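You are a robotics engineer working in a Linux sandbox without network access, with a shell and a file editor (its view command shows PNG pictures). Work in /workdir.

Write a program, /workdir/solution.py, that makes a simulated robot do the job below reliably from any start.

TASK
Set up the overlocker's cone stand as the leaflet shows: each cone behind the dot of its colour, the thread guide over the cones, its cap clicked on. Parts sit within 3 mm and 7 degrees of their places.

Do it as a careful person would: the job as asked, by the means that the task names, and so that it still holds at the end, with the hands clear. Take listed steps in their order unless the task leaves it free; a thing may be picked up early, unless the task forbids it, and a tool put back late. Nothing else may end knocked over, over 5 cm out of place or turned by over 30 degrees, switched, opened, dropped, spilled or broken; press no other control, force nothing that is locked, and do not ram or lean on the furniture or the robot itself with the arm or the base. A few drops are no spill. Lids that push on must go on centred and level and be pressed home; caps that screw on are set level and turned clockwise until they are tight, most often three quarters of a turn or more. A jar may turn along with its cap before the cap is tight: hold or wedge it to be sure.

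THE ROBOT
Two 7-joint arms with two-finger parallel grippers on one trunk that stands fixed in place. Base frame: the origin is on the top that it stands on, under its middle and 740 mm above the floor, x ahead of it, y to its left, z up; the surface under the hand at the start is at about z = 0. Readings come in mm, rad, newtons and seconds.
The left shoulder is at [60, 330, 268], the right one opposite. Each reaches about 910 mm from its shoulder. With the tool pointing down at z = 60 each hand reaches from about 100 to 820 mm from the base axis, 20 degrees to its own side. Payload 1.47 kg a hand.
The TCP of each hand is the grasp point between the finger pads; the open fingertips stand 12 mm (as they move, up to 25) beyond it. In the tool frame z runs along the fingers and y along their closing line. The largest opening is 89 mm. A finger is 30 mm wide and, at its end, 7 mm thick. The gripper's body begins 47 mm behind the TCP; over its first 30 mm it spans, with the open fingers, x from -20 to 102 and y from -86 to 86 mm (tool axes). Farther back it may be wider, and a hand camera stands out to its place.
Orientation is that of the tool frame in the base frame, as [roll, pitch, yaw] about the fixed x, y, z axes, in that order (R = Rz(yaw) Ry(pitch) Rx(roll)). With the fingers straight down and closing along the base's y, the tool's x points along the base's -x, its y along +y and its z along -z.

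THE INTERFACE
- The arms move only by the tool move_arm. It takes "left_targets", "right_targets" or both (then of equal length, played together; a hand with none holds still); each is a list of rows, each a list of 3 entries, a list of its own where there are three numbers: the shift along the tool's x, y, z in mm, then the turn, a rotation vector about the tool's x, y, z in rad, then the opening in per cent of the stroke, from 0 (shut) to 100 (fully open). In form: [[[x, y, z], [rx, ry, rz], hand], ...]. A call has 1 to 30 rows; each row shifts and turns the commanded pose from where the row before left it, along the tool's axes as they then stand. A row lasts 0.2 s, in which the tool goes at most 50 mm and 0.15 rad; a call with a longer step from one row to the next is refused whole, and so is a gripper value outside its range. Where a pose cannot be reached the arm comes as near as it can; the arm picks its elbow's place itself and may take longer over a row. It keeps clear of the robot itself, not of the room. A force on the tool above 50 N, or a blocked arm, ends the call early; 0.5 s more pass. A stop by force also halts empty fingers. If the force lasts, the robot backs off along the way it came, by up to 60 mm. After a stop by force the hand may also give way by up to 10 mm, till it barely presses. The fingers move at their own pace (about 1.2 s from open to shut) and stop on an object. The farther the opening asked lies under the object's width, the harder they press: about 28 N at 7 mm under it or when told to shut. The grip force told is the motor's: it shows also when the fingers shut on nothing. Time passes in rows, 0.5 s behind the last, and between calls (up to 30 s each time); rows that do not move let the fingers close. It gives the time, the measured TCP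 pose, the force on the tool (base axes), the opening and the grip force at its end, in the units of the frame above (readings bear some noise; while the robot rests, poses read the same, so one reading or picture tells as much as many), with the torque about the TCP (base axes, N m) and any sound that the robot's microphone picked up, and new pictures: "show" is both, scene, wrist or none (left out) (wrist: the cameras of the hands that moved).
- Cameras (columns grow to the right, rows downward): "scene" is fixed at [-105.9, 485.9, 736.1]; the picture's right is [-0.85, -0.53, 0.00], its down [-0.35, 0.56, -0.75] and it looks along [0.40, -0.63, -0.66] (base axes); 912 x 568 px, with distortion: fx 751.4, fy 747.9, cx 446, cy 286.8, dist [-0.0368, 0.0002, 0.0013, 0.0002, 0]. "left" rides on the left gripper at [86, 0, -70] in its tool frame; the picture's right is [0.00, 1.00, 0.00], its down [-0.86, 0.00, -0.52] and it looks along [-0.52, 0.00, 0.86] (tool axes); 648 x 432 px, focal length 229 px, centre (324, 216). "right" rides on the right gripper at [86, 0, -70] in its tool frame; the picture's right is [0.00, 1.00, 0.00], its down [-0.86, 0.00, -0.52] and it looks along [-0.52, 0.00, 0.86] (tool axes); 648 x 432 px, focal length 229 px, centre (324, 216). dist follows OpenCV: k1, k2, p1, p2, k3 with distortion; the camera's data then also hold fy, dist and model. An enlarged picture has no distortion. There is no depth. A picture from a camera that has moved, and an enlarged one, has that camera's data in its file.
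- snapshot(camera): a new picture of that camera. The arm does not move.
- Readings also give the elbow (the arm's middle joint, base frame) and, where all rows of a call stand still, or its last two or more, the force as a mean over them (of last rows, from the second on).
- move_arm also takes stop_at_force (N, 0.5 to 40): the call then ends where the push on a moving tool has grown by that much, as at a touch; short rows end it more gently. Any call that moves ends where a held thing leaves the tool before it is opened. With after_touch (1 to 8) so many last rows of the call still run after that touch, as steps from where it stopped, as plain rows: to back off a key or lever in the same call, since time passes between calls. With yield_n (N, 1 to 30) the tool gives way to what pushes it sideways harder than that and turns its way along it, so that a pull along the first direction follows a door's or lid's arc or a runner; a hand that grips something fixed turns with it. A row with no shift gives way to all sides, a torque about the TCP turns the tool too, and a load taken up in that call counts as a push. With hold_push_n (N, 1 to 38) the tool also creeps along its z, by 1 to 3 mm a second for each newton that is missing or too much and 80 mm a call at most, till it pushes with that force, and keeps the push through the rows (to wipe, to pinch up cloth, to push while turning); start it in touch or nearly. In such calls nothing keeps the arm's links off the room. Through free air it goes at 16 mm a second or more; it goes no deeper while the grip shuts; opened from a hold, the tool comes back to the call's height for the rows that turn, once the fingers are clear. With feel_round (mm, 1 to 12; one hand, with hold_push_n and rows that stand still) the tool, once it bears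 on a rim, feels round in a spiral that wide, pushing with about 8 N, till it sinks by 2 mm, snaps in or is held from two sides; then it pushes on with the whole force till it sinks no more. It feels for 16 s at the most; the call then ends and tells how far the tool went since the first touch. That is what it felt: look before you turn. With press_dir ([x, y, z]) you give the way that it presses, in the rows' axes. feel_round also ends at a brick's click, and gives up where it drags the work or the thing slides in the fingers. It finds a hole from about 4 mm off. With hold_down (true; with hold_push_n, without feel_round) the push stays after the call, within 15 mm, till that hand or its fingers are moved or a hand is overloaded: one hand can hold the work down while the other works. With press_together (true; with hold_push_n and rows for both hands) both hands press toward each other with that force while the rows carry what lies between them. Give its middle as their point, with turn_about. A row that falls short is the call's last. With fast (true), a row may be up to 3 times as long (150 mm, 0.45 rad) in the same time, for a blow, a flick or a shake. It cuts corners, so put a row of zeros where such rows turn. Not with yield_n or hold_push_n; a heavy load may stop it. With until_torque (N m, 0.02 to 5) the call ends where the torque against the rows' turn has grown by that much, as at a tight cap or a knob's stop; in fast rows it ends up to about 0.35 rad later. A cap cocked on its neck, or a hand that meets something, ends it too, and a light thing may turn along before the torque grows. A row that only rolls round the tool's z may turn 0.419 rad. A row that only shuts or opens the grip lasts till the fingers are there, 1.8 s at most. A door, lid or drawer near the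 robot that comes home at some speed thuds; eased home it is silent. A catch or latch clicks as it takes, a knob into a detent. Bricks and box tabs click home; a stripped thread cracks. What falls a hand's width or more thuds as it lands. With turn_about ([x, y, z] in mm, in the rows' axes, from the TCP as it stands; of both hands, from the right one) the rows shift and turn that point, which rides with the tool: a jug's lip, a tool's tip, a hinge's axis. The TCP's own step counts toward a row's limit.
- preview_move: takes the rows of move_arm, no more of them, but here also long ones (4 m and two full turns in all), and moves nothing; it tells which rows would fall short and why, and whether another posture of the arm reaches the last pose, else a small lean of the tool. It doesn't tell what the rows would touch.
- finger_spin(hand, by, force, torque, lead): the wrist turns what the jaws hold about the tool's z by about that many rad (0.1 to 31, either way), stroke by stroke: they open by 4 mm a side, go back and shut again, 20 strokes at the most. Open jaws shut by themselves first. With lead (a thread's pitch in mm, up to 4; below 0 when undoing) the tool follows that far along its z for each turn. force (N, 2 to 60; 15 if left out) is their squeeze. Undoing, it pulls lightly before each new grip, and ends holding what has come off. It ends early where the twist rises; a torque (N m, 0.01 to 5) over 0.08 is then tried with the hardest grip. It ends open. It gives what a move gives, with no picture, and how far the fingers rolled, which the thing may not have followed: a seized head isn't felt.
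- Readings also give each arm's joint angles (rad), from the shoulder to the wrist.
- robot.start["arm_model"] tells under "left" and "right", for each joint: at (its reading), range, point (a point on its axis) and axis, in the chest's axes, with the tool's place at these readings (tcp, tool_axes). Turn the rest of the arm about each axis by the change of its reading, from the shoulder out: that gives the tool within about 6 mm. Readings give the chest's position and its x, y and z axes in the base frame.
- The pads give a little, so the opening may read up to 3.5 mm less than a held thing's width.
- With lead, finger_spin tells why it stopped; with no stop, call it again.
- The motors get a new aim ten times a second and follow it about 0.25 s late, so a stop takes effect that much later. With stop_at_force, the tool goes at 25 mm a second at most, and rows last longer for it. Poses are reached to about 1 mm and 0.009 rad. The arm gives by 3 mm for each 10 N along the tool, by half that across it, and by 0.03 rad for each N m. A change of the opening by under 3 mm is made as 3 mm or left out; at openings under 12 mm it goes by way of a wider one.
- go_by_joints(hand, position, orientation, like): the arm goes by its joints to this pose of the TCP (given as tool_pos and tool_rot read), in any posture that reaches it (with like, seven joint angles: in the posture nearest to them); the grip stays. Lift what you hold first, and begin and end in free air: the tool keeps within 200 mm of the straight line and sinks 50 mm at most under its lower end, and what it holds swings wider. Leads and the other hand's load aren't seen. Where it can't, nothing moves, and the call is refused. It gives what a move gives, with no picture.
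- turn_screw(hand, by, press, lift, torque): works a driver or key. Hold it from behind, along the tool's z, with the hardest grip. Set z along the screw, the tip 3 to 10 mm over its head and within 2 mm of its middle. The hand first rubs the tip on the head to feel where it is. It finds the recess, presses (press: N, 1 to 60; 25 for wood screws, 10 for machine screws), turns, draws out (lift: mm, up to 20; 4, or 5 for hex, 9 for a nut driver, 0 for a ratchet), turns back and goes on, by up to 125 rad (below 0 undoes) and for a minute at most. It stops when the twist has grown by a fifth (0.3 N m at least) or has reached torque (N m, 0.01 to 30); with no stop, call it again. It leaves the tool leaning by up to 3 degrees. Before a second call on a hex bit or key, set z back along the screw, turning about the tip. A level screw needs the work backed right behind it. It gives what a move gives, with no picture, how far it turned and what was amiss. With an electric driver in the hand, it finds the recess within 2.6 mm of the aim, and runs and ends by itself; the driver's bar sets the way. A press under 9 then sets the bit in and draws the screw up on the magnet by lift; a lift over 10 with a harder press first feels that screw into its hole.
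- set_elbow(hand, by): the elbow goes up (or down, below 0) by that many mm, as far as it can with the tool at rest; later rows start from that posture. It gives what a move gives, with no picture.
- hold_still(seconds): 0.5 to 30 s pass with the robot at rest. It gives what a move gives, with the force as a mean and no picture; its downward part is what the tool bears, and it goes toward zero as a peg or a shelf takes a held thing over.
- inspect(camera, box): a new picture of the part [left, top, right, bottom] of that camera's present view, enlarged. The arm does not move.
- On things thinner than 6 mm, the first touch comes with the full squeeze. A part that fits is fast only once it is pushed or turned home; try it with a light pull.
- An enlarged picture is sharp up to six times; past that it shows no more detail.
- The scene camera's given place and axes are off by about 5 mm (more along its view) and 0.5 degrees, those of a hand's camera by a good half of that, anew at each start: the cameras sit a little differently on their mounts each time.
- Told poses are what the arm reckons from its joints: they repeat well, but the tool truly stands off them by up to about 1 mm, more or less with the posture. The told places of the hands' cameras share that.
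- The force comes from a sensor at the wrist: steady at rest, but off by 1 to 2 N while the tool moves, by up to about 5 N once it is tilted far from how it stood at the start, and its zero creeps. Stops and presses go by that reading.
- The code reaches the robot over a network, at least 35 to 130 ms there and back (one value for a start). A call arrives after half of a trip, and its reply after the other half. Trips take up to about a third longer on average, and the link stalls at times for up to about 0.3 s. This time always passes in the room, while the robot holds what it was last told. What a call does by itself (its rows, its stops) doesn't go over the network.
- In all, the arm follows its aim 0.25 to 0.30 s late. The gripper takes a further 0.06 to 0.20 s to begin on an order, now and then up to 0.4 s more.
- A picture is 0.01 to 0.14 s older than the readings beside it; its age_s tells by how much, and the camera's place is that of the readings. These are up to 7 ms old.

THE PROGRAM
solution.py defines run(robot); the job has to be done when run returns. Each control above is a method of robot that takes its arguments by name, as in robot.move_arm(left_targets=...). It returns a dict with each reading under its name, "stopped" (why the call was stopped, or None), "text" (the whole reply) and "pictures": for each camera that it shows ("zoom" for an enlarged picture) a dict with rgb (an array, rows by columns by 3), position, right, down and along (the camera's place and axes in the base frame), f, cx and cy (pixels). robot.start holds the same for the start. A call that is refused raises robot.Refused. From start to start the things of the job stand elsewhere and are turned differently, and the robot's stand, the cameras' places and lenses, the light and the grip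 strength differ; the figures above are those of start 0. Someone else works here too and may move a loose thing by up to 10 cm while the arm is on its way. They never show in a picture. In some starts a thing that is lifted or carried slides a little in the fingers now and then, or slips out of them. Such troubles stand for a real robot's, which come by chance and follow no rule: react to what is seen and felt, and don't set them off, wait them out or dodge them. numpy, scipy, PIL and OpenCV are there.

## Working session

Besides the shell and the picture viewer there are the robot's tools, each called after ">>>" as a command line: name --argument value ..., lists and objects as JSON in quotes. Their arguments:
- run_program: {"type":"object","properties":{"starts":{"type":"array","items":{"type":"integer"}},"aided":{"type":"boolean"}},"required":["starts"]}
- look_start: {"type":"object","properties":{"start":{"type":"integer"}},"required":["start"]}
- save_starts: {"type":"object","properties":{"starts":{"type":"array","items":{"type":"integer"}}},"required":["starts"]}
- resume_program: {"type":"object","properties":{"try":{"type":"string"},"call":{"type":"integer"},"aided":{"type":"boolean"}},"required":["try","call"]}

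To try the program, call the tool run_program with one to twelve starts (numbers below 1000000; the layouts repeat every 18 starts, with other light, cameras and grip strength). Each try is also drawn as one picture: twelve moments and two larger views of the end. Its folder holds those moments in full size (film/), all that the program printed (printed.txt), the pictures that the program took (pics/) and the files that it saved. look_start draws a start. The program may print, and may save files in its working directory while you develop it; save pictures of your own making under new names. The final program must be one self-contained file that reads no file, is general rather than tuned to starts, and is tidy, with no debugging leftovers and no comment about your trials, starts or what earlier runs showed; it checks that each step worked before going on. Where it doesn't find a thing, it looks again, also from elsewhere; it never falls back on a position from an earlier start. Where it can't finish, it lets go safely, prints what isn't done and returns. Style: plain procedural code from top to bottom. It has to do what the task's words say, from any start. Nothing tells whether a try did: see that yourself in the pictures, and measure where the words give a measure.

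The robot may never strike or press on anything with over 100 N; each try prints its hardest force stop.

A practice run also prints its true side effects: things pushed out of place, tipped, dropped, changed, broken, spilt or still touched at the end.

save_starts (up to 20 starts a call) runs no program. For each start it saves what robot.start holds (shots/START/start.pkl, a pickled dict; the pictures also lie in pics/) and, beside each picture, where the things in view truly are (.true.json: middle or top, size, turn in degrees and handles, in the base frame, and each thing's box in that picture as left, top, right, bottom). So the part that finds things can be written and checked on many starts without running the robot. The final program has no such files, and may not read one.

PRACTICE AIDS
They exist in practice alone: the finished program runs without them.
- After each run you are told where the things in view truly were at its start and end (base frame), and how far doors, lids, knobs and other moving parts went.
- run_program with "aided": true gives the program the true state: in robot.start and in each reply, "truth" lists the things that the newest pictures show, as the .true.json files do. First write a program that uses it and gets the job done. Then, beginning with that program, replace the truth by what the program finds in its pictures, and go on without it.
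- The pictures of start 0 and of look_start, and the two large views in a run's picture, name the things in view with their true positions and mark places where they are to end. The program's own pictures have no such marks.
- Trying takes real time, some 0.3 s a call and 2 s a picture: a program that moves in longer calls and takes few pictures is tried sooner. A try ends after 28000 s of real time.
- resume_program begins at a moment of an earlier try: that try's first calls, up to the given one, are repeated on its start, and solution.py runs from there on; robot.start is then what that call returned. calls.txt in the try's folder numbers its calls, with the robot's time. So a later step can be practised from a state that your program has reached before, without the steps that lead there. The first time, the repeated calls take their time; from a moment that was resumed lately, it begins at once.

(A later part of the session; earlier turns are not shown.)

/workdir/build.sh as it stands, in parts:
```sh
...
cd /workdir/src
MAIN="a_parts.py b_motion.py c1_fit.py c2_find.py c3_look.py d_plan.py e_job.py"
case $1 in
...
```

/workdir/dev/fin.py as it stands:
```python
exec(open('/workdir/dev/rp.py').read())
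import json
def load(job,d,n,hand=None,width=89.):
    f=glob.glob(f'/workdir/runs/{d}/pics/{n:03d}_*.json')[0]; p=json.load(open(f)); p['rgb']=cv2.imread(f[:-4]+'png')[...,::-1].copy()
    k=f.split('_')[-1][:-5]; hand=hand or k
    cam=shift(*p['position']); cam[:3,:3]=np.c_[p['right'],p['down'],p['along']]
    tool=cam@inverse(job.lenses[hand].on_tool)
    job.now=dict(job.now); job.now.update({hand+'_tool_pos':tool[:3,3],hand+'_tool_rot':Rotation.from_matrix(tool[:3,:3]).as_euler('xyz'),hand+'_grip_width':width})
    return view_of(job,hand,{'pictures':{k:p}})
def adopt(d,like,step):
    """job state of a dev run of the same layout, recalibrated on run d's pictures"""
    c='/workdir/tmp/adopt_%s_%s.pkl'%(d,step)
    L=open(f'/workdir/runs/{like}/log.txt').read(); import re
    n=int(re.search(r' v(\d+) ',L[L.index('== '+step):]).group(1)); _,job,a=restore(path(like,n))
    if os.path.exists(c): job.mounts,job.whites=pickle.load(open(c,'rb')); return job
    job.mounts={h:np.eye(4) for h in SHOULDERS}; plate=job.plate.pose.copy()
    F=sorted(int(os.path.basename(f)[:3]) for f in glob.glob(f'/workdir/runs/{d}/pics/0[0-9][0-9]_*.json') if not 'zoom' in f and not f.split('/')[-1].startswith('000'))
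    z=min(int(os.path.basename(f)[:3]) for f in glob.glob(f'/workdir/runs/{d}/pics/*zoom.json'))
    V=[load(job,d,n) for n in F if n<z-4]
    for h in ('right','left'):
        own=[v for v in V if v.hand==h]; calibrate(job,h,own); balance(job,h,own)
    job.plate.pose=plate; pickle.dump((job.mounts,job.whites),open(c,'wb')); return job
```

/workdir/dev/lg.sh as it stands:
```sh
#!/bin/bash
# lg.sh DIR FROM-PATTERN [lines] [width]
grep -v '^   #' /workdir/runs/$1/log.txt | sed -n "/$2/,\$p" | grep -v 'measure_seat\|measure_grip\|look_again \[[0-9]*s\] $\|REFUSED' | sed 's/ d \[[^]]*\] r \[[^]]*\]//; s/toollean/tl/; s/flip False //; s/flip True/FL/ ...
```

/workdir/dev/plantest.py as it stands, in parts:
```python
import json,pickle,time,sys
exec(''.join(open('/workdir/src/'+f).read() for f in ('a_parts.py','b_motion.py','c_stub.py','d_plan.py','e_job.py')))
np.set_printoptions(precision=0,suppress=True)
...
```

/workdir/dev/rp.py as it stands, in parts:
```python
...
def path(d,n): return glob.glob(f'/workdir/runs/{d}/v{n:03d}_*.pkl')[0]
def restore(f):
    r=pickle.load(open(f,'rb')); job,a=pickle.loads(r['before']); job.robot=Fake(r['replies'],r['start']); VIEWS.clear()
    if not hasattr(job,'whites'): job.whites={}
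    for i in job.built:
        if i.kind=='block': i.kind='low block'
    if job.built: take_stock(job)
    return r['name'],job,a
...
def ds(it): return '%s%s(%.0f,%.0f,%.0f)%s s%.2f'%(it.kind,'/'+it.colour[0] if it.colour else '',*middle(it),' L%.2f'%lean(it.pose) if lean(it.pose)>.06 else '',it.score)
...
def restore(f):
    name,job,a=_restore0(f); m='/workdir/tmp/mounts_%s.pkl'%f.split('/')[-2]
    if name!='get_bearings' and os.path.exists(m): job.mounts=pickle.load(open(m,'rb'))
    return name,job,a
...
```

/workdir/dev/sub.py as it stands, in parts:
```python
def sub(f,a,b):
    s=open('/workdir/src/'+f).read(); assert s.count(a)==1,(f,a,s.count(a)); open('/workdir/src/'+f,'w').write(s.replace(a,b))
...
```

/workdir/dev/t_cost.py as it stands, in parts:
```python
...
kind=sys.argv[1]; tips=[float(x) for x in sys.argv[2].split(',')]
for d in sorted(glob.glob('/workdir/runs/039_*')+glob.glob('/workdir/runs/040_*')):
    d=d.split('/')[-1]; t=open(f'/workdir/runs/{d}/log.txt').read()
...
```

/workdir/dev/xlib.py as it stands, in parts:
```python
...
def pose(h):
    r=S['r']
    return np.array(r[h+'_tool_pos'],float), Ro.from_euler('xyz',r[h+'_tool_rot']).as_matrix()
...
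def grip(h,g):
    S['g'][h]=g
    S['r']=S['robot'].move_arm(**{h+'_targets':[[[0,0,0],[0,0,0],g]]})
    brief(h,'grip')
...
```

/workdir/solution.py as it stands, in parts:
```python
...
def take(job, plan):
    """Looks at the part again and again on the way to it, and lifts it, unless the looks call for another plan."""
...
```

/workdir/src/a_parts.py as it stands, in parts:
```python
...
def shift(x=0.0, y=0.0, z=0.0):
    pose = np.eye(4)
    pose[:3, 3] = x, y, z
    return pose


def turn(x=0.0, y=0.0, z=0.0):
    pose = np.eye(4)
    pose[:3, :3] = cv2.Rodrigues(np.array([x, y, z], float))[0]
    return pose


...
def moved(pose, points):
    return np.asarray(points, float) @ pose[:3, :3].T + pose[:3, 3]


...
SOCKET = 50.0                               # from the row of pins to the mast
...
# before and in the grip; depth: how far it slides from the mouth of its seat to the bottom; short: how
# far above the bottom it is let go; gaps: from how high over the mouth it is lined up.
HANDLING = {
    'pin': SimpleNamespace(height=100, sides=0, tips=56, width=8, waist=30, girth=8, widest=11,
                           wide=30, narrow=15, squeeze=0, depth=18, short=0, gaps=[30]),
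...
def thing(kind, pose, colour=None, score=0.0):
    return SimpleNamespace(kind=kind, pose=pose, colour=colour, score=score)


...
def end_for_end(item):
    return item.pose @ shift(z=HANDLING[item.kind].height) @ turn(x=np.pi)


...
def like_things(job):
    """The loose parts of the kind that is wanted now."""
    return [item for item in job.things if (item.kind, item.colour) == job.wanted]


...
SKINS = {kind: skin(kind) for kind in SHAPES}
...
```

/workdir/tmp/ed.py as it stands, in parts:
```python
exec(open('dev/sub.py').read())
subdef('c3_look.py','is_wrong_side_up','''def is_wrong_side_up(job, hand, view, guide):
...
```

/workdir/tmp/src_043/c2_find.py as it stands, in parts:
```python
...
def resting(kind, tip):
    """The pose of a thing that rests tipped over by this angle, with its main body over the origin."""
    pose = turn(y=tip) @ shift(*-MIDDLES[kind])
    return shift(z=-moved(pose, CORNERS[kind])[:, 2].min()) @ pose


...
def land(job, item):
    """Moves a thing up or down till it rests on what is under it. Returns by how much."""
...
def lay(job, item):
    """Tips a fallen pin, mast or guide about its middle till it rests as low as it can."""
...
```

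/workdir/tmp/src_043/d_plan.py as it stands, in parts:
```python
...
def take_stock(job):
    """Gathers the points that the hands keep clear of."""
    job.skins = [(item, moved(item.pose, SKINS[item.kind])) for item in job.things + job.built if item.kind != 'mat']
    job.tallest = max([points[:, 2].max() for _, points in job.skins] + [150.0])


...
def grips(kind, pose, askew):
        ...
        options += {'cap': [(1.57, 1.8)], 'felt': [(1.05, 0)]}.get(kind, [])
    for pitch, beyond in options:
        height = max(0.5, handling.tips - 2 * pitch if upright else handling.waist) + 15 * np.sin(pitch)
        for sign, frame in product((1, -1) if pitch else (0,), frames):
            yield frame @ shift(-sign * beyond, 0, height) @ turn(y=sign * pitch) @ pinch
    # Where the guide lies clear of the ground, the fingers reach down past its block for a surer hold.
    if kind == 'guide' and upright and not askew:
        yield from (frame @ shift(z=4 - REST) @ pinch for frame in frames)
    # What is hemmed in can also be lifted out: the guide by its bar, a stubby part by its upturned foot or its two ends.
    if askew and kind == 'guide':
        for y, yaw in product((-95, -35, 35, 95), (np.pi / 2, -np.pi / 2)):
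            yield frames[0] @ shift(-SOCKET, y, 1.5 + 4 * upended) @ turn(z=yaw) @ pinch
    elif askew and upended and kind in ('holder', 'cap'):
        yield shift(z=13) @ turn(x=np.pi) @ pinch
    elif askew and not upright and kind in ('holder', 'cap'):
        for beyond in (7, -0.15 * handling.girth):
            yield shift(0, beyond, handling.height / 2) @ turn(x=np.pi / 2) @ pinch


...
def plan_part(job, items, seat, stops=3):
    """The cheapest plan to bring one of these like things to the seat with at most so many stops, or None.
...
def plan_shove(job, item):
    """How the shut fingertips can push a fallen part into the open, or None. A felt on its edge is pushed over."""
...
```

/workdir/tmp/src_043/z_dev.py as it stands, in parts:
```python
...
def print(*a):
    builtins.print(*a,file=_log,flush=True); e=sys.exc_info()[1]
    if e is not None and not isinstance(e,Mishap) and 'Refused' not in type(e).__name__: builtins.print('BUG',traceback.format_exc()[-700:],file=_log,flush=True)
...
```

```bash
cd /workdir && export OMP_NUM_THREADS=1 OPENBLAS_NUM_THREADS=1 && python3 - <<'EOF'
exec(open('dev/sub.py').read())
sub('d_plan.py','''    # What is hemmed in can also be lifted out: the guide by its bar, a stubby part by its upturned foot or its two ends.
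    if askew and kind == 'guide':
        for y, yaw in product((-95, -35, 35, 95), (np.pi / 2, -np.pi / 2)):
            yield frames[0] @ shift(-SOCKET, y, 1.5 + 4 * upended) @ turn(z=yaw) @ pinch
''','''    # What is hemmed in can also be lifted out: the guide by its bar or by half of its block, a stubby part by its
    # upturned foot or its two ends.
    if askew and kind == 'guide':
        for y, yaw in product((-95, -35, 35, 95), (np.pi / 2, -np.pi / 2)):
            yield frames[0] @ shift(-SOCKET, y, 1.5 + 4 * upended) @ turn(z=yaw) @ pinch
        for (x, z), yaw in product(((-16, 3), (13, 3), (0, 7)), (0, np.pi)):
            yield frames[0] @ shift(x, 0, z) @ turn(z=yaw) @ pinch
''')
EOF
cat > dev/t_gplan.py <<'EOF'
exec(open('/workdir/dev/fin.py').read())
job=adopt('044_start212','039_start194','guide'); base=[i for i in job.things if i.kind!='guide']; job.barred=[]
def test(g):
    job.things=base+[g]; take_stock(job); t=time.time(); p=plan_part(job,[g],job.seat)
    print(ds(g),'blk',g.pose[:3,3],'%.1fs'%(time.time()-t), p and ('%.0f'%p.cost,p.hand,p.stops,p.grip[:3,3].round(0).tolist()), '' if p else ('shove',bool(plan_shove(job,g))),flush=True); return p
g=pickle.load(open('/workdir/tmp/g212.pkl','rb')); print([ds(i) for i in job.built if i.kind=='rests'],g.pose[:3,3]); test(g); test(thing('guide',end_for_end(g),score=.6))
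rng=np.random.default_rng(1); n=0
while n<int(sys.argv[1]):
    job.things=base
    g=thing('guide',shift(*rng.normal([420,-100],[50,50]))@turn(z=rng.normal(0,.4)+np.pi*(rng.random()<.4))@resting('guide',np.pi*(rng.random()<.5)),score=.6)
    land(job,g); lay(job,g); lay(job,g); P=moved(g.pose,SKINS['guide'])
    hard=np.vstack([job.clutter[job.clutter[:,2]<40]]+[moved(i.pose,SKINS[i.kind]) for i in job.built if i.kind in('cone','thick mast','plate')])
    if P[:,2].max()>70 or KDTree(hard[:,:2]).query(P[:,:2])[0].min()<4 or P[:,0].max()>515: continue
    n+=1; test(g)
EOF
timeout 200 python3 dev/t_gplan.py 30
```

```text
['rests(437,-99,15) s0.00'] [ 462.3 -118.2   25.2]
guide(509,-116,7) L2.87 s0.56 blk [ 462.3 -118.2   25.2] 2.7s ('153', 'right', np.int64(2), [-16.0, -0.0, -14.0]) 
guide(508,-116,3) L0.27 s0.60 blk [ 458.5 -118.4   11.7] 0.5s ('91', 'right', np.int64(1), [-16.0, -0.0, 28.0]) 
guide(437,-59,30) L2.92 s0.60 blk [387.7 -66.   25.9] 8.3s ('152', 'right', np.int64(2), [-4.0, -0.0, -17.0]) 
guide(442,-127,24) L3.02 s0.60 blk [ 393.5 -138.8   24.7] 28.6s ('155', 'right', np.int64(2), [2.0, -0.0, -16.0]) 
guide(421,-73,20) L3.09 s0.60 blk [373.6 -57.9  24.4] 3.1s ('153', 'left', np.int64(2), [-50.0, 95.0, -16.0]) 
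guide(450,-98,14) L3.09 s0.60 blk [ 499.3 -103.8   21.6] 5.5s ('145', 'right', np.int64(2), [-16.0, -0.0, -14.0]) 
guide(420,-114,22) L0.21 s0.60 blk [463.7 -88.7  27.2] 0.1s ('16', 'right', 0, [0.0, -0.0, 27.0]) 
guide(414,6,23) L0.16 s0.60 blk [457.7 -15.3  10.1] 0.0s ('14', 'right', 0, [-0.0, 0.0, 27.0]) 
guide(452,-67,23) L3.04 s0.60 blk [403.2 -56.2  24.8] 3.7s ('146', 'right', np.int64(2), [-50.0, 35.0, -16.0]) 
guide(425,-161,21) L0.12 s0.60 blk [ 378.2 -147.9   10.9] 0.4s ('86', 'right', np.int64(1), [-50.0, -95.0, 26.0]) 
guide(415,-95,24) L0.18 s0.60 blk [366.5 -96.   11.3] 0.5s ('84', 'right', np.int64(1), [-4.0, 0.0, 30.0]) 
guide(465,-84,21) L3.08 s0.60 blk [417.  -67.8  23.4] 3.6s ('147', 'right', np.int64(2), [-50.0, 35.0, -16.0]) 
guide(464,-154,19) L3.03 s0.60 blk [ 417.5 -172.    24.2] 8.3s ('144', 'right', np.int64(2), [-50.0, 95.0, -16.0]) 
guide(404,-97,23) L0.12 s0.60 blk [454.2 -91.6  23.1] 0.0s ('24', 'right', 0, [0.0, -0.0, 27.0]) 
guide(430,-123,14) s0.60 blk [ 479.8 -118.6    8.7] 0.0s ('18', 'right', 0, [-0.0, 0.0, 27.0]) 
guide(433,-39,24) L0.28 s0.60 blk [479.2 -44.5   5.6] 0.5s ('82', 'right', np.int64(1), [2.0, 0.0, 30.0]) 
guide(433,-55,24) L0.28 s0.60 blk [479.  -62.    6.2] 0.5s ('82', 'right', np.int64(1), [2.0, 0.0, 30.0]) 
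guide(398,-61,16) s0.60 blk [348.1 -65.2   9.5] 0.6s ('86', 'right', np.int64(1), [-50.0, 95.0, 26.0]) 
guide(443,-56,22) L2.93 s0.60 blk [493.1 -50.6  16.7] 6.0s ('148', 'right', np.int64(2), [2.0, -0.0, -16.0]) 
guide(473,-213,14) s0.60 blk [ 422.9 -209.8    8.7] 0.0s ('16', 'right', 0, [-0.0, 0.0, 27.0]) 
guide(437,-133,19) L0.17 s0.60 blk [ 482.2 -115.7    6.6] 0.4s ('82', 'right', np.int64(1), [-50.0, -35.0, 26.0]) 
guide(414,-134,14) s0.60 blk [ 464.4 -131.5    8.7] 0.4s ('81', 'right', np.int64(1), [-50.0, -95.0, 26.0]) 
guide(422,-99,25) L3.02 s0.60 blk [373.4 -85.5  25.2] 8.3s ('149', 'right', np.int64(2), [-50.0, 95.0, -16.0]) 
guide(395,-117,22) L0.11 s0.60 blk [ 443.7 -106.4   21.1] 0.0s ('24', 'right', 0, [0.0, -0.0, 27.0]) 
guide(411,-142,25) L0.22 s0.60 blk [ 458.8 -148.6   10.4] 0.0s ('18', 'right', 0, [-0.0, 0.0, 27.0]) 
guide(446,-121,25) L3.02 s0.60 blk [ 395.5 -116.8   25.2] 7.7s ('148', 'right', np.int64(2), [2.0, -0.0, -16.0]) 
guide(362,-58,27) L3.01 s0.60 blk [313.  -47.5  26.9] 2.8s ('156', 'left', np.int64(2), [-50.0, 95.0, -16.0]) 
guide(428,-207,21) L0.19 s0.60 blk [ 476.3 -206.5    7.4] 0.3s ('81', 'right', np.int64(1), [-50.0, -35.0, 26.0]) 
guide(430,-130,14) L3.14 s0.60 blk [ 480.4 -132.1   18.7] 1.9s ('143', 'right', np.int64(2), [-50.0, 95.0, -16.0]) 
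guide(418,-91,16) L3.09 s0.60 blk [379.6 -60.4  23.3] 17.4s ('151', 'right', np.int64(2), [2.0, -0.0, -16.0]) 
guide(373,44,31) L0.42 s0.60 blk [418.2  60.7  45.6] 0.1s ('32', 'left', 0, [0.0, -0.0, 27.0]) 
guide(424,-178,14) L3.05 s0.60 blk [ 473.6 -174.4   23.8] 1.7s ('143', 'right', np.int64(2), [-16.0, -0.0, -14.0]) 
```

```bash
cd /workdir && export OMP_NUM_THREADS=1 OPENBLAS_NUM_THREADS=1 && python3 - <<'EOF'
exec(open('dev/sub.py').read())
sub('d_plan.py','''        for (x, z), yaw in product(((-16, 3), (13, 3), (0, 7)), (0, np.pi)):
            yield frames[0] @ shift(x, 0, z) @ turn(z=yaw) @ pinch
''','''        for x, yaw in product((-16, 13), (0, np.pi)):
            yield frames[0] @ shift(x, 0, 2.5) @ turn(z=yaw) @ pinch
''')
sub('a_parts.py','''# far above the bottom it is let go; gaps: from how high over the mouth it is lined up.
''','''# far above the bottom it is let go; gaps: from how high over the mouth it is lined up.
# The thick mast is held under its collar, which cannot slide through the fingers.
''')
EOF
cat > dev/t_mast.py <<'EOF'
exec(open('/workdir/dev/rp.py').read())
import re
for d in sorted(glob.glob('/workdir/runs/043_*')+glob.glob('/workdir/runs/040_*')):
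    L=open(d+'/log.txt').read(); n=int(re.search(r' v(\d+) ',L[L.index('== thick mast'):]).group(1)); _,job,a=restore(path(d.split('/')[-1],n))
    p=plan_part(job,like_things(job),job.seat); print(d[-12:],'%.0f'%p.cost,p.hand,p.take.flipped,p.put.opening,'%.0f'%p.put.cost,re.search(r'take thick.*(right|left) cost \d+',L).group(0)[-14:])
EOF
python3 dev/t_mast.py; tail -3 runs/041_start1/solution.py; ./build.sh dev 'LIMIT=900
STEPS[:]=[("thick mast",0),("thin mast",0),("guide",0)]
INJECT=lambda r:{("guide",0,"way")}'
```

```text
040_start186 5 left False 40 4 53 left cost 3
040_start187 5 right False 40 4 4 right cost 3
040_start188 5 right False 40 4 0 right cost 3
040_start189 5 right False 40 4 3 right cost 3
040_start191 5 left False 40 4 57 left cost 3
040_start192 7 right False 40 4 4 right cost 6
040_start193 10 right False 40 4 2 right cost 9
040_start197 5 right False 40 4 7 right cost 3
043_start198 5 right False 40 4 3 right cost 3
043_start199 5 right False 40 4 4 right cost 3
043_start200 5 left False 40 4 56 left cost 3
043_start201 5 right False 40 4 1 right cost 3
043_start202 5 right False 40 4 5 right cost 3
043_start203 5 right False 40 4 5 right cost 3
043_start204 5 left False 40 4 58 left cost 3
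043_start205 5 right False 40 4 1 right cost 3
def set_down(job,plan,pose):
    if plan.item.kind=='guide' and 0.9<lean(pose)<1.2: _LIE[0]=False; print('   TURN OVER')
    return _sd(job,plan,pose)
2156 ../solution.py
```

>>> run_program --starts '[2,4,5,7,8,10,14,15]' --aided true

```text
start 2: the program ran to its end; ended at 292 s after 205 calls; force stops 0; side effects: none; picture: runs/045_start2/film.png
truly, at the start (base frame, mm): spool pin middle [232.0, 323.0, 59.0], turned -90.0 degrees; cone holder middle [332.0, -265.0, 28.0], turned -90.0 degrees; yellow overlock cone middle [422.0, 195.0, 65.0], turned -90.0 degrees; spool pin middle [232.0, 271.0, 59.0], turned -90.0 degrees; cone holder middle [347.0, -450.0, 28.0], turned 148.0 degrees; green overlock cone middle [307.0, 289.0, 65.0], turned -173.0 degrees; spool pin middle [232.0, 219.0, 59.0], turned -90.0 degrees; felt cushion middle [260.0, -462.0, 14.0], turned 77.0 degrees; cone holder middle [401.0, -283.0, 28.0], turned -123.0 degrees; blue overlock cone middle [422.0, 295.0, 65.0], turned -90.0 degrees; spool pin middle [232.0, 167.0, 59.0], turned -90.0 degrees; felt cushion middle [332.0, -353.0, 14.0], turned -90.0 degrees; cone holder middle [468.0, -299.0, 28.0], turned 89.0 degrees; red overlock cone middle [322.0, 195.0, 65.0], turned -90.0 degrees; thick mast middle [407.0, 115.0, 92.0], turned -90.0 degrees; thin mast middle [357.0, -205.0, 66.0], turned -90.0 degrees
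truly, at the end (base frame, mm): spool pin middle [232.0, 323.0, 59.0], turned -90.0 degrees; felt cushion middle [201.0, -264.0, 14.0], turned -123.0 degrees; cone holder middle [332.0, -265.0, 28.0], turned -90.0 degrees; yellow overlock cone middle [422.0, 195.0, 65.0], turned -90.0 degrees; spool pin middle [232.0, 271.0, 59.0], turned -90.0 degrees; felt cushion middle [72.0, -427.0, 5.0], turned -59.0 degrees; cone holder middle [347.0, -450.0, 28.0], turned 148.0 degrees; green overlock cone middle [307.0, 289.0, 65.0], turned -173.0 degrees; spool pin middle [232.0, 219.0, 59.0], turned -90.0 degrees; felt cushion middle [260.0, -462.0, 14.0], turned 77.0 degrees; cone holder middle [401.0, -283.0, 28.0], turned -123.0 degrees; spool pin middle [232.0, 167.0, 59.0], turned -90.0 degrees; felt cushion middle [332.0, -353.0, 14.0], turned -90.0 degrees; cone holder middle [468.0, -299.0, 28.0], turned 89.0 degrees; red overlock cone middle [322.0, 195.0, 65.0], turned -90.0 degrees; thick mast middle [306.0, -50.0, 100.0], turned -90.0 degrees

start 4: the program ran to its end; ended at 335 s after 203 calls; force stops 0; side effects: none; picture: runs/045_start4/film.png
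truly, at the start (base frame, mm): spool pin middle [232.0, 173.0, 59.0], turned -90.0 degrees; felt cushion middle [235.0, -445.0, 14.0], turned 106.0 degrees; cone holder middle [329.0, -436.0, 28.0], turned 113.0 degrees; yellow overlock cone middle [422.0, 45.0, 65.0], turned -90.0 degrees; spool pin middle [232.0, 121.0, 59.0], turned -90.0 degrees; cone holder middle [371.0, -597.0, 28.0], turned -26.0 degrees; green overlock cone middle [322.0, 145.0, 65.0], turned -90.0 degrees; spool pin middle [232.0, 69.0, 59.0], turned -90.0 degrees; felt cushion middle [251.0, -528.0, 14.0], turned -153.0 degrees; cone holder middle [406.0, -438.0, 28.0], turned -163.0 degrees; blue overlock cone middle [422.0, 145.0, 65.0], turned -90.0 degrees; spool pin middle [232.0, 17.0, 59.0], turned -90.0 degrees; felt cushion middle [346.0, -510.0, 14.0], turned 15.0 degrees; cone holder middle [484.0, -617.0, 25.0], turned -88.0 degrees; red overlock cone middle [322.0, 45.0, 65.0], turned -90.0 degrees; thick mast middle [407.0, -35.0, 92.0], turned -90.0 degrees
truly, at the end (base frame, mm): spool pin middle [232.0, 173.0, 59.0], turned -90.0 degrees; felt cushion middle [235.0, -445.0, 14.0], turned 106.0 degrees; cone holder middle [329.0, -436.0, 28.0], turned 113.0 degrees; yellow overlock cone middle [422.0, 45.0, 65.0], turned -90.0 degrees; spool pin middle [232.0, 121.0, 59.0], turned -90.0 degrees; felt cushion middle [109.0, -513.0, 5.0], turned -170.0 degrees; cone holder middle [371.0, -597.0, 28.0], turned -26.0 degrees; green overlock cone middle [322.0, 145.0, 65.0], turned -90.0 degrees; spool pin middle [232.0, 69.0, 59.0], turned -90.0 degrees; felt cushion middle [251.0, -528.0, 14.0], turned -153.0 degrees; cone holder middle [406.0, -438.0, 28.0], turned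 -163.0 degrees; blue overlock cone middle [422.0, 145.0, 65.0], turned -90.0 degrees; spool pin middle [232.0, 17.0, 59.0], turned -90.0 degrees; felt cushion middle [346.0, -510.0, 14.0], turned 15.0 degrees; cone holder middle [484.0, -617.0, 25.0], turned -88.0 degrees; red overlock cone middle [322.0, 45.0, 65.0], turned -90.0 degrees

start 5: the program ran to its end; ended at 661 s after 393 calls; force stops 0; side effects: none; picture: runs/045_start5/film.png
truly, at the start (base frame, mm): spool pin middle [232.0, 173.0, 59.0], turned -90.0 degrees; felt cushion middle [115.0, -435.0, 5.0], turned 23.0 degrees; cone holder middle [312.0, -435.0, 28.0], turned 71.0 degrees; yellow overlock cone middle [408.0, 34.0, 65.0], turned -123.0 degrees; spool pin middle [232.0, 121.0, 59.0], turned -90.0 degrees; felt cushion middle [239.0, -612.0, 14.0], turned 158.0 degrees; cone holder middle [332.0, -591.0, 28.0], turned -90.0 degrees; green overlock cone middle [322.0, 145.0, 65.0], turned -90.0 degrees; spool pin middle [232.0, 69.0, 59.0], turned -90.0 degrees; felt cushion middle [37.0, -571.0, 5.0], turned 167.0 degrees; cone holder middle [424.0, -391.0, 28.0], turned 176.0 degrees; blue overlock cone middle [437.0, 136.0, 65.0], turned 14.0 degrees; spool pin middle [232.0, 17.0, 59.0], turned -90.0 degrees; felt cushion middle [350.0, -523.0, 14.0], turned -77.0 degrees; cone holder middle [415.0, -639.0, 26.0], turned 83.0 degrees; red overlock cone middle [322.0, 45.0, 65.0], turned -90.0 degrees
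truly, at the end (base frame, mm): felt cushion middle [115.0, -435.0, 5.0], turned 23.0 degrees; cone holder middle [312.0, -435.0, 28.0], turned 71.0 degrees; yellow overlock cone middle [408.0, 34.0, 65.0], turned -123.0 degrees; felt cushion middle [239.0, -612.0, 14.0], turned 158.0 degrees; cone holder middle [332.0, -591.0, 28.0], turned -90.0 degrees; green overlock cone middle [322.0, 145.0, 65.0], turned -90.0 degrees; spool pin middle [232.0, 69.0, 59.0], turned -90.0 degrees; felt cushion middle [37.0, -571.0, 5.0], turned 167.0 degrees; cone holder middle [424.0, -391.0, 28.0], turned 176.0 degrees; blue overlock cone middle [437.0, 136.0, 65.0], turned 14.0 degrees; spool pin middle [232.0, 17.0, 59.0], turned -90.0 degrees; felt cushion middle [350.0, -523.0, 14.0], turned -77.0 degrees; cone holder middle [415.0, -639.0, 26.0], turned 83.0 degrees; red overlock cone middle [322.0, 45.0, 65.0], turned -90.0 degrees; thick mast middle [306.0, -200.0, 100.0], turned -90.0 degrees; thin mast middle [302.0, -200.0, 212.0], turned -90.0 degrees

start 7: the program ran to its end; ended at 356 s after 207 calls; force stops 0; side effects: none; picture: runs/045_start7/film.png
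truly, at the start (base frame, mm): spool pin middle [232.0, 173.0, 59.0], turned -90.0 degrees; felt cushion middle [178.0, -425.0, 11.0], turned -57.0 degrees; cone holder middle [332.0, -415.0, 28.0], turned -90.0 degrees; yellow overlock cone middle [422.0, 45.0, 65.0], turned -90.0 degrees; spool pin middle [232.0, 121.0, 59.0], turned -90.0 degrees; felt cushion middle [146.0, -518.0, 5.0], turned -70.0 degrees; cone holder middle [321.0, -572.0, 28.0], turned -46.0 degrees; green overlock cone middle [322.0, 145.0, 65.0], turned -90.0 degrees; spool pin middle [232.0, 69.0, 59.0], turned -90.0 degrees; felt cushion middle [176.0, -621.0, 11.0], turned 134.0 degrees; cone holder middle [424.0, -415.0, 28.0], turned -90.0 degrees; blue overlock cone middle [420.0, 125.0, 65.0], turned -94.0 degrees; spool pin middle [232.0, 17.0, 59.0], turned -90.0 degrees; felt cushion middle [325.0, -489.0, 14.0], turned -156.0 degrees; cone holder middle [466.0, -546.0, 28.0], turned 105.0 degrees; red overlock cone middle [322.0, 45.0, 65.0], turned -90.0 degrees
truly, at the end (base frame, mm): felt cushion middle [178.0, -425.0, 11.0], turned -57.0 degrees; cone holder middle [332.0, -415.0, 28.0], turned -90.0 degrees; yellow overlock cone middle [422.0, 45.0, 65.0], turned -90.0 degrees; felt cushion middle [146.0, -518.0, 5.0], turned -70.0 degrees; cone holder middle [321.0, -572.0, 28.0], turned -46.0 degrees; green overlock cone middle [322.0, 145.0, 65.0], turned -90.0 degrees; felt cushion middle [176.0, -621.0, 11.0], turned 134.0 degrees; cone holder middle [424.0, -415.0, 28.0], turned -90.0 degrees; blue overlock cone middle [420.0, 125.0, 65.0], turned -94.0 degrees; felt cushion middle [325.0, -489.0, 14.0], turned -156.0 degrees; cone holder middle [466.0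, -546.0, 28.0], turned 105.0 degrees; red overlock cone middle [322.0, 45.0, 65.0], turned -90.0 degrees; thick mast middle [306.0, -200.0, 100.0], turned -90.0 degrees; thin mast middle [302.0, -200.0, 212.0], turned -90.0 degrees; thread guide middle [277.0, -200.0, 249.0], turned -90.0 degrees; mast cap middle [428.0, -648.0, 12.0], turned 2.0 degrees

start 8: the program ran to its end; ended at 346 s after 221 calls; force stops 0; side effects: none; picture: runs/045_start8/film.png
truly, at the start (base frame, mm): spool pin middle [232.0, 173.0, 59.0], turned -90.0 degrees; felt cushion middle [212.0, -398.0, 14.0], turned 100.0 degrees; cone holder middle [332.0, -415.0, 28.0], turned -90.0 degrees; yellow overlock cone middle [426.0, 68.0, 65.0], turned 77.0 degrees; spool pin middle [232.0, 121.0, 59.0], turned -90.0 degrees; felt cushion middle [210.0, -503.0, 14.0], turned -120.0 degrees; cone holder middle [348.0, -584.0, 28.0], turned 98.0 degrees; green overlock cone middle [322.0, 145.0, 65.0], turned -90.0 degrees; spool pin middle [232.0, 69.0, 59.0], turned -90.0 degrees; felt cushion middle [15.0, -567.0, 5.0], turned -146.0 degrees; cone holder middle [417.0, -378.0, 28.0], turned -61.0 degrees; blue overlock cone middle [422.0, 145.0, 65.0], turned -90.0 degrees; spool pin middle [232.0, 17.0, 59.0], turned -90.0 degrees; felt cushion middle [327.0, -489.0, 14.0], turned 48.0 degrees; cone holder middle [487.0, -519.0, 24.0], turned -23.0 degrees; red overlock cone middle [322.0, 45.0, 65.0], turned -90.0 degrees
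truly, at the end (base frame, mm): spool pin middle [232.0, 173.0, 59.0], turned -90.0 degrees; felt cushion middle [212.0, -398.0, 14.0], turned 100.0 degrees; cone holder middle [332.0, -415.0, 28.0], turned -90.0 degrees; spool pin middle [232.0, 121.0, 59.0], turned -90.0 degrees; felt cushion middle [210.0, -503.0, 14.0], turned -120.0 degrees; cone holder middle [348.0, -584.0, 28.0], turned 98.0 degrees; spool pin middle [232.0, 69.0, 59.0], turned -90.0 degrees; felt cushion middle [15.0, -567.0, 5.0], turned -146.0 degrees; cone holder middle [417.0, -378.0, 28.0], turned -61.0 degrees; spool pin middle [232.0, 17.0, 59.0], turned -90.0 degrees; felt cushion middle [327.0, -489.0, 14.0], turned 48.0 degrees; cone holder middle [487.0, -519.0, 24.0], turned -23.0 degrees; red overlock cone middle [322.0, 45.0, 65.0], turned -90.0 degrees; thick mast middle [306.0, -200.0, 100.0], turned -90.0 degrees; thin mast middle [302.0, -200.0, 212.0], turned -90.0 degrees; thread guide middle [277.0, -200.0, 249.0], turned -90.0 degrees

start 10: the program ran to its end; ended at 361 s after 232 calls; force stops 0; side effects: none; picture: runs/045_start10/film.png
truly, at the start (base frame, mm): spool pin middle [232.0, 173.0, 59.0], turned -90.0 degrees; felt cushion middle [205.0, -431.0, 14.0], turned 176.0 degrees; cone holder middle [332.0, -415.0, 28.0], turned -90.0 degrees; yellow overlock cone middle [422.0, 45.0, 65.0], turned -90.0 degrees; spool pin middle [232.0, 121.0, 59.0], turned -90.0 degrees; cone holder middle [486.0, -595.0, 25.0], turned -20.0 degrees; green overlock cone middle [331.0, 144.0, 65.0], turned 0.0 degrees; spool pin middle [232.0, 69.0, 59.0], turned -90.0 degrees; cone holder middle [410.0, -436.0, 28.0], turned -64.0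 degrees; blue overlock cone middle [407.0, 121.0, 65.0], turned 178.0 degrees; spool pin middle [232.0, 17.0, 59.0], turned -90.0 degrees; felt cushion middle [336.0, -640.0, 12.0], turned -145.0 degrees; cone holder middle [326.0, -490.0, 28.0], turned 168.0 degrees; red overlock cone middle [322.0, 45.0, 65.0], turned -90.0 degrees; thick mast middle [407.0, -35.0, 92.0], turned -90.0 degrees; thin mast middle [357.0, -355.0, 66.0], turned -90.0 degrees
truly, at the end (base frame, mm): spool pin middle [232.0, 173.0, 59.0], turned -90.0 degrees; felt cushion middle [205.0, -431.0, 14.0], turned 176.0 degrees; cone holder middle [332.0, -415.0, 28.0], turned -90.0 degrees; yellow overlock cone middle [422.0, 45.0, 65.0], turned -90.0 degrees; spool pin middle [232.0, 121.0, 59.0], turned -90.0 degrees; felt cushion middle [136.0, -597.0, 5.0], turned -119.0 degrees; cone holder middle [486.0, -595.0, 25.0], turned -20.0 degrees; green overlock cone middle [331.0, 144.0, 65.0], turned 0.0 degrees; spool pin middle [232.0, 69.0, 59.0], turned -90.0 degrees; felt cushion middle [89.0, -500.0, 5.0], turned 90.0 degrees; cone holder middle [410.0, -436.0, 28.0], turned -64.0 degrees; blue overlock cone middle [407.0, 121.0, 65.0], turned 178.0 degrees; spool pin middle [232.0, 17.0, 59.0], turned -90.0 degrees; felt cushion middle [336.0, -640.0, 12.0], turned -145.0 degrees; cone holder middle [326.0, -490.0, 28.0], turned 168.0 degrees; red overlock cone middle [322.0, 45.0, 65.0], turned -90.0 degrees

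start 14: the program ran to its end; ended at 369 s after 235 calls; force stops 0; side effects: none; picture: runs/045_start14/film.png
truly, at the start (base frame, mm): spool pin middle [232.0, 273.0, 59.0], turned -90.0 degrees; felt cushion middle [179.0, -328.0, 11.0], turned 115.0 degrees; cone holder middle [363.0, -331.0, 28.0], turned 105.0 degrees; yellow overlock cone middle [410.0, 158.0, 65.0], turned -67.0 degrees; spool pin middle [232.0, 221.0, 59.0], turned -90.0 degrees; cone holder middle [362.0, -519.0, 28.0], turned 127.0 degrees; green overlock cone middle [322.0, 245.0, 65.0], turned -90.0 degrees; spool pin middle [232.0, 169.0, 59.0], turned -90.0 degrees; felt cushion middle [247.0, -450.0, 14.0], turned -18.0 degrees; cone holder middle [424.0, -315.0, 28.0], turned -90.0 degrees; blue overlock cone middle [422.0, 245.0, 65.0], turned -90.0 degrees; spool pin middle [232.0, 117.0, 59.0], turned -90.0 degrees; felt cushion middle [354.0, -407.0, 14.0], turned -111.0 degrees; cone holder middle [437.0, -392.0, 28.0], turned 116.0 degrees; red overlock cone middle [322.0, 145.0, 65.0], turned -90.0 degrees; thick mast middle [407.0, 65.0, 92.0], turned -90.0 degrees
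truly, at the end (base frame, mm): spool pin middle [232.0, 273.0, 59.0], turned -90.0 degrees; felt cushion middle [179.0, -328.0, 11.0], turned 115.0 degrees; cone holder middle [363.0, -331.0, 28.0], turned 105.0 degrees; yellow overlock cone middle [410.0, 158.0, 65.0], turned -67.0 degrees; spool pin middle [232.0, 221.0, 59.0], turned -90.0 degrees; felt cushion middle [97.0, -467.0, 5.0], turned 52.0 degrees; green overlock cone middle [322.0, 245.0, 65.0], turned -90.0 degrees; spool pin middle [232.0, 169.0, 59.0], turned -90.0 degrees; felt cushion middle [247.0, -450.0, 14.0], turned -18.0 degrees; cone holder middle [424.0, -315.0, 28.0], turned -90.0 degrees; blue overlock cone middle [422.0, 245.0, 65.0], turned -90.0 degrees; spool pin middle [232.0, 117.0, 59.0], turned -90.0 degrees; felt cushion middle [354.0, -407.0, 14.0], turned -111.0 degrees; cone holder middle [437.0, -392.0, 28.0], turned 116.0 degrees; red overlock cone middle [322.0, 145.0, 65.0], turned -90.0 degrees; thick mast middle [306.0, -100.0, 100.0], turned -90.0 degrees

start 15: the program ran to its end; ended at 318 s after 200 calls; force stops 0; side effects: none; picture: runs/045_start15/film.png
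truly, at the start (base frame, mm): spool pin middle [232.0, 223.0, 59.0], turned -90.0 degrees; felt cushion middle [240.0, -365.0, 14.0], turned -90.0 degrees; cone holder middle [332.0, -365.0, 28.0], turned -90.0 degrees; yellow overlock cone middle [422.0, 95.0, 65.0], turned -90.0 degrees; spool pin middle [232.0, 171.0, 59.0], turned -90.0 degrees; felt cushion middle [272.0, -537.0, 14.0], turned 149.0 degrees; cone holder middle [360.0, -556.0, 28.0], turned 116.0 degrees; green overlock cone middle [322.0, 195.0, 65.0], turned -90.0 degrees; spool pin middle [232.0, 119.0, 59.0], turned -90.0 degrees; cone holder middle [424.0, -365.0, 28.0], turned -90.0 degrees; blue overlock cone middle [402.0, 214.0, 65.0], turned -98.0 degrees; spool pin middle [232.0, 67.0, 59.0], turned -90.0 degrees; felt cushion middle [332.0, -453.0, 14.0], turned -90.0 degrees; cone holder middle [419.0, -472.0, 28.0], turned 53.0 degrees; red overlock cone middle [322.0, 95.0, 65.0], turned -90.0 degrees; thick mast middle [407.0, 15.0, 92.0], turned -90.0 degrees
truly, at the end (base frame, mm): spool pin middle [232.0, 223.0, 59.0], turned -90.0 degrees; felt cushion middle [240.0, -365.0, 14.0], turned -90.0 degrees; cone holder middle [332.0, -365.0, 28.0], turned -90.0 degrees; yellow overlock cone middle [422.0, 95.0, 65.0], turned -90.0 degrees; spool pin middle [232.0, 171.0, 59.0], turned -90.0 degrees; felt cushion middle [272.0, -537.0, 14.0], turned 149.0 degrees; cone holder middle [360.0, -556.0, 28.0], turned 116.0 degrees; green overlock cone middle [322.0, 195.0, 65.0], turned -90.0 degrees; spool pin middle [232.0, 119.0, 59.0], turned -90.0 degrees; felt cushion middle [38.0, -473.0, 5.0], turned -108.0 degrees; cone holder middle [424.0, -365.0, 28.0], turned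 -90.0 degrees; blue overlock cone middle [402.0, 214.0, 65.0], turned -98.0 degrees; spool pin middle [232.0, 67.0, 59.0], turned -90.0 degrees; felt cushion middle [332.0, -453.0, 14.0], turned -90.0 degrees; cone holder middle [419.0, -472.0, 28.0], turned 53.0 degrees; red overlock cone middle [322.0, 95.0, 65.0], turned -90.0 degrees
```

```bash
cd /workdir; for s in 2 4 5 7 8 10 14 15; do echo "=== $s"; grep -E "^ take guide|^guide|^thick|^thin|INJECTED|FAILED|BUG|CRASH| sits |DRAG|look_around|survey" runs/045_start$s/log.txt | cut -c1-200 | sed 's/toollean/tl/;s/flip False //'; done | grep -v "sits.*thin" | cut -c1-175; dev/lg.sh 045_start2 '== thick' 0 170; sed -n '/== thick/,/== thin/p' runs/045_start2/log.txt | cut -c1-170
```

```text
=== 2
  v008 sits [0s] thick mast(307,-49,85) s0.76 d [0.3 1.4 0.1] r [ 0.4 -0.6 -0. ] True ERR [-0.2  0.6 -0.3] tilt 0/0 TRUE [307, -50, 100]
 take guide(385,-50,27) s0.62 right cost 3 put tl 0.01 pitch 0.00 
INJECTED DROP ('guide', 0) way [430.1 -66.4 350.3]
guide 1: it slipped out of the fingers
  v018 look_around [1s] +guide(400,-54,27) s0.51
 take guide(400,-54,27) s0.51 right cost 6 put tl 0.00 pitch -0.00 
INJECTED DROP ('guide', 0) way [449.4 -61.5 349.5]
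guide 1: it slipped out of the fingers
  v021 look_around [20s] +guide(415,-60,25) L0.09 s0.61
 take guide(415,-60,25) L0.09 s0.61 right cost 21 put tl 0.09 pitch -0.00 
  v026 sits [0s] guide(251,-49,243) L0.12 s0.73 d [-5.5  0.3  0. ] r [  0.1 -11.2  -0.2] True
=== 4
  v008 sits [0s] thick mast(307,-198,85) s0.70 d [-0.4  1.2 -0.1] r [-0.1  0.1  0.3] True
 take guide(386,-198,25) s0.63 right cost 5 put tl 0.01 pitch 0.00 
INJECTED DROP ('guide', 0) way [ 417.2 -189.8  349.1]
guide 1: it slipped out of the fingers
  v018 look_around [45s] +cone/y(423,44,60) s0.55 +guide(399,-194,24) s0.36
 take guide(399,-194,24) s0.36 right cost 25 put tl 0.03 pitch 0.00 
INJECTED DROP ('guide', 0) way [ 442.2 -226.1  349. ]
guide 1: it slipped out of the fingers
  v021 look_around [29s] -guide(222,-191,39) L0.13 s0.35 +guide(423,-208,26) s0.57
 take guide(423,-208,26) s0.57 right cost 10 put tl 0.03 pitch -0.00 
  v026 sits [0s] guide(251,-199,244) L0.10 s0.64 d [-4.3 -0.7  0.2] r [  0.1 -11.   -0.3] True
=== 5
  v008 sits [0s] thick mast(307,-199,85) s0.75 d [0.2 1.2 0.1] r [-0.1 -0.4 -0.2] True
 take guide(386,-199,26) s0.64 right cost 5 put tl 0.01 pitch 0.00 
INJECTED DROP ('guide', 0) way [ 427.  -205.   350.1]
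guide 1: it slipped out of the fingers
  v018 look_around [10s] +cone/y(408,33,60) s0.69 +guide(398,-201,27) s0.51
 take guide(398,-201,27) s0.51 right cost 8 put tl 0.01 pitch 0.00 
INJECTED DROP ('guide', 0) way [ 450.5 -196.1  350.7]
guide 1: it slipped out of the fingers
  v021 look_around [14s] +guide(414,-201,23) L0.12 s0.56
 take guide(414,-201,23) L0.12 s0.56 right cost 24 put tl 0.12 pitch 0.00 
  v024 survey [25s] +guide(287,-171,36) s0.35
 take guide(287,-171,36) s0.35 right cost 50 flip True put tl 0.00 pitch 0.00 
guide 1: it is not where it was seen
  v027 look_around [1s] 
 take guide(196,-161,47) L0.12 s0.49 right cost 52 flip True put tl 0.12 pitch -0.00 
guide 1: it is not where it was seen
  v030 look_around [23s] 
  v031 survey [21s] +guide(414,-202,14) s0.41
 take guide(414,-202,14) s0.41 right cost 46 flip True put tl 0.01 pitch -0.00 
guide 1: it is not where it was seen
  v034 look_around [9s] 
  v035 survey [31s] +guide(400,-202,26) s0.33
 take guide(400,-202,26) s0.33 right cost 43 put tl 0.00 pitch -0.00 
  v040 sits [0s] guide(250,-200,244) L0.10 s0.56 d [-5.5 -0.6  0. ] r [-0.1 -9.6 -0. ] True
=== 7
  v008 sits [0s] thick mast(307,-198,85) s0.73 d [-0.4  1.1 -0.1] r [-0.2  0.1  0. ] True
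 take guide(386,-199,26) s0.60 right cost 7 put tl 0.01 pitch 0.00 
INJECTED DROP ('guide', 0) way [ 435.2 -213.8  350.8]
guide 1: it slipped out of the fingers
  v018 look_around [47s] +cone/y(422,44,60) s0.56 +guide(398,-203,26) s0.36
 take guide(398,-203,26) s0.36 right cost 30 put tl 0.01 pitch -0.00 
INJECTED DROP ('guide', 0) way [ 456.6 -223.5  349.3]
guide 1: it slipped out of the fingers
  v021 look_around [27s] +guide(408,-202,24) L0.32 s0.44
 take guide(408,-202,24) L0.32 s0.44 left cost 37 put tl 0.32 pitch 0.00 
  v026 sits [0s] guide(251,-199,244) L0.11 s0.68 d [-6.7 -1.  -0.1] r [  0.6 -12.2  -0.2] True
=== 8
  v008 sits [0s] thick mast(307,-200,85) s0.75 d [0.2 0.4 0.1] r [-0.  -0.5 -0.1] True
 take guide(388,-200,25) s0.66 right cost 7 put tl 0.01 pitch 0.00 
INJECTED DROP ('guide', 0) way [ 448.5 -201.8  350.3]
guide 1: it slipped out of the fingers
  v018 look_around [20s] +guide(414,-196,23) L0.12 s0.55
 take guide(414,-196,23) L0.12 s0.55 right cost 26 put tl 0.12 pitch -0.00 
INJECTED DROP ('guide', 0) way [ 468.  -183.6  352.7]
guide 1: it slipped out of the fingers
  v021 look_around [20s] +guide(423,-194,25) s0.63
 take guide(423,-194,25) s0.63 right cost 37 flip True put tl 0.01 pitch -0.00 
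 take guide(424,-194,25) L0.09 s0.74 right cost 26 put tl 0.09 pitch -0.00 
  v028 sits [0s] guide(251,-199,243) L0.12 s0.72 d [-5.   0.1  0.1] r [  0.3 -11.9  -0.5] True
=== 10
  v008 sits [0s] thick mast(308,-199,85) s0.75 d [-0.3  0.6  0.1] r [ 0.  -0.5 -0.2] True ERR [ 0.6  1.2 -0.2] tilt 0/0 TRUE [307, -200, 100]
 take guide(387,-199,26) s0.64 right cost 5 put tl 0.02 pitch 0.00 
INJECTED DROP ('guide', 0) way [ 462.7 -198.5  349.4]
guide 1: it slipped out of the fingers
  v018 look_around [35s] +cone/y(423,46,60) s0.66 +guide(410,-197,23) L0.08 s0.44
 take guide(410,-197,23) L0.08 s0.44 right cost 16 put tl 0.08 pitch -0.00 
 take guide(413,-197,18) L0.19 s0.64 right cost 55 flip True put tl 0.19 pitch 0.00 
 take guide(410,-197,25) s0.72 right cost 28 flip True put tl 0.01 pitch -0.00 
INJECTED DROP ('guide', 0) way [ 452.5 -199.2  350.8]
guide 1: it slipped out of the fingers
  v025 look_around [22s] +guide(432,-197,26) s0.68
 take guide(432,-197,26) s0.68 right cost 51 put tl 0.02 pitch -0.00 
  v030 sits [0s] guide(252,-199,244) L0.11 s0.71 d [-5.1 -0.2  0.1] r [ -0.  -10.4  -0.1] True
=== 14
  v008 sits [0s] thick mast(307,-98,85) s0.69 d [-0.6  1.  -0.1] r [-0.2 -0.  -0.2] True
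 take guide(386,-99,26) s0.60 right cost 3 put tl 0.01 pitch 0.00 
INJECTED DROP ('guide', 0) way [444.9 -96.5 350.7]
guide 1: it slipped out of the fingers
  v018 look_around [42s] +cone/y(410,158,60) s0.56 +guide(408,-94,31) L0.15 s0.44
 take guide(408,-94,31) L0.15 s0.44 right cost 30 put tl 0.15 pitch -0.00 
INJECTED DROP ('guide', 0) way [ 475.  -101.   352.5]
guide 1: it slipped out of the fingers
  v021 look_around [1s] 
  v022 survey [20s] +guide(422,-90,25) L0.14 s0.55
 take guide(422,-90,25) L0.14 s0.55 left cost 29 put tl 0.14 pitch -0.00 
  v027 sits [0s] guide(253,-98,245) L0.09 s0.54 d [-1.7 -0.5  0.5] r [ 0.5 -9.1  0.1] True
=== 15
  v008 sits [0s] thick mast(307,-148,85) s0.72 d [-0.3  1.2 -0.1] r [ 0.  -0.1 -0.2] True ERR [ 0.1  1.6 -0.6] tilt 0/0 TRUE [307, -150, 100]
 take guide(386,-150,26) s0.65 right cost 3 put tl 0.01 pitch 0.00 
INJECTED DROP ('guide', 0) way [ 439.  -147.5  349.6]
guide 1: it slipped out of the fingers
  v018 look_around [27s] +cone/y(422,95,60) s0.60 +guide(402,-148,32) L0.17 s0.46
 take guide(402,-148,32) L0.17 s0.46 right cost 27 put tl 0.17 pitch 0.00 
INJECTED DROP ('guide', 0) way [ 429.5 -154.4  352.9]
guide 1: it slipped out of the fingers
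  v021 look_around [28s] +guide(418,-148,25) s0.59
 take guide(418,-148,25) s0.59 right cost 9 put tl 0.02 pitch 0.00 
  v026 sits [0s] guide(252,-150,244) L0.09 s0.64 d [-5.1 -0.3  0. ] r [  0.  -10.4  -0.2] True
== thick mast 0 real 390 cpu 89
 take thick mast(406,114,77) s0.53 right cost 4 flip False put toollean 0.01 pitch -0.00 
   #54 112s r J [406.6 114.2 253.2] F [-0.6 -0.4 -0.4] w 88.8 0.0  [ 0.9  0.3 -0.   1.6  0.   1.2 -0.7]  
  v002 look_again [0s] 
   #57 114s r m [405.8 114.5 248.7] F [-0.4 -0.4 -0.3] w 40.3 0.0    
  v003 measure_loose [1s] thick mast(407,116,77) s0.79 d [ 0.4 -1.7  0.4] r [-0.5 -0.8  0.8] True ERR [-0.5  0.7 -0.3] tilt 0/0
   #59 115s r m [405.7 115.1 211.2] F [-0.5 -0.3 -0.4] w 40.3 0.0    
   #60 119s r m [406.7 114.9 129. ] F [-0.2 -0.5 -0.3] w 40.3 0.1 [6]   
   #61 121s r m [406.8 114.9 129. ] F [ 0.  -0.6 -0.2] w 13.9 24.3    
   #63 124s r m [407.  114.9 157.9] F [-0.2 -0.4 -1. ] w 13.9 24.8 [12]   
   #65 126s r m [406.6 115.3 350. ] F [-0.4 -0.4 -0.9] w 13.9 24.4    
   #66 128s r J [307.4 -51.2 325.7] F [-0.5 -0.2 -1. ] w 13.9 24.7  [ 0.8 -0.4  0.   2.1  0.   1.4 -0.7]  
   #67 130s r m [307.3 -50.8 229.9] F [-0.5 -0.6 -1.2] w 13.9 24.8    
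  v004 measure_grip [0s] d [-0.   0.4 -0.4] r [-0.1 -0.3 -0. ] s0.56
  v005 measure_seat [0s] d [-0.2 -0.2 -0. ] r [-0. -0.  0.] s['0.77']
   #70 131s r m [307.6 -50.5 185.1] F [-0.4 -0.4 -0.9] w 13.9 24.2    
  v006 measure_grip [0s] d [-0.2 -0.3  0.9] r [ 0.1  1.5 -0. ] s0.66
  v007 measure_seat [0s] d [ 0.1  0.  -0. ] r [-0.   0.   0.1] s['0.75']
   #73 133s r m [306.7 -51.2 176.8] F [-0.3 -0.6 -1. ] w 13.9 24.3    
   #74 136s r m [307.3 -51.2 156.9] F [-0.7 -0.1 -0.9] w 13.9 25.1 [5]   
   #75 137s r m [307.3 -51.1 143.1] F [-0.3 -0.6 -0.7] w 13.9 24.7 [5]   
   #76 139s r m [307.3 -50.9 137.1] F [-0.4 -0.4  0.5] w 13.9 24.1 [5]  stopped in row 6 (right hand): touch; the  
   #77 140s r m [307.3 -50.9 137. ] F [-0.5 -0.6 -0.3] w 40.1 0.1    
   #78 141s r m [307.  -51.1 247.5] F [-0.7 -0.3  0.1] w 40.1 0.0    
  v008 sits [0s] thick mast(307,-49,85) s0.76 d [0.3 1.4 0.1] r [ 0.4 -0.6 -0. ] True ERR [-0.2  0.6 -0.3] tilt 0/0 TRUE [307, -50, 100]
   #81 142s r m [307.  -50.9 263. ] F [-0.7 -0.4  0. ] w 40.1 0.1    
== thin mast 0 real 441 cpu 91
```

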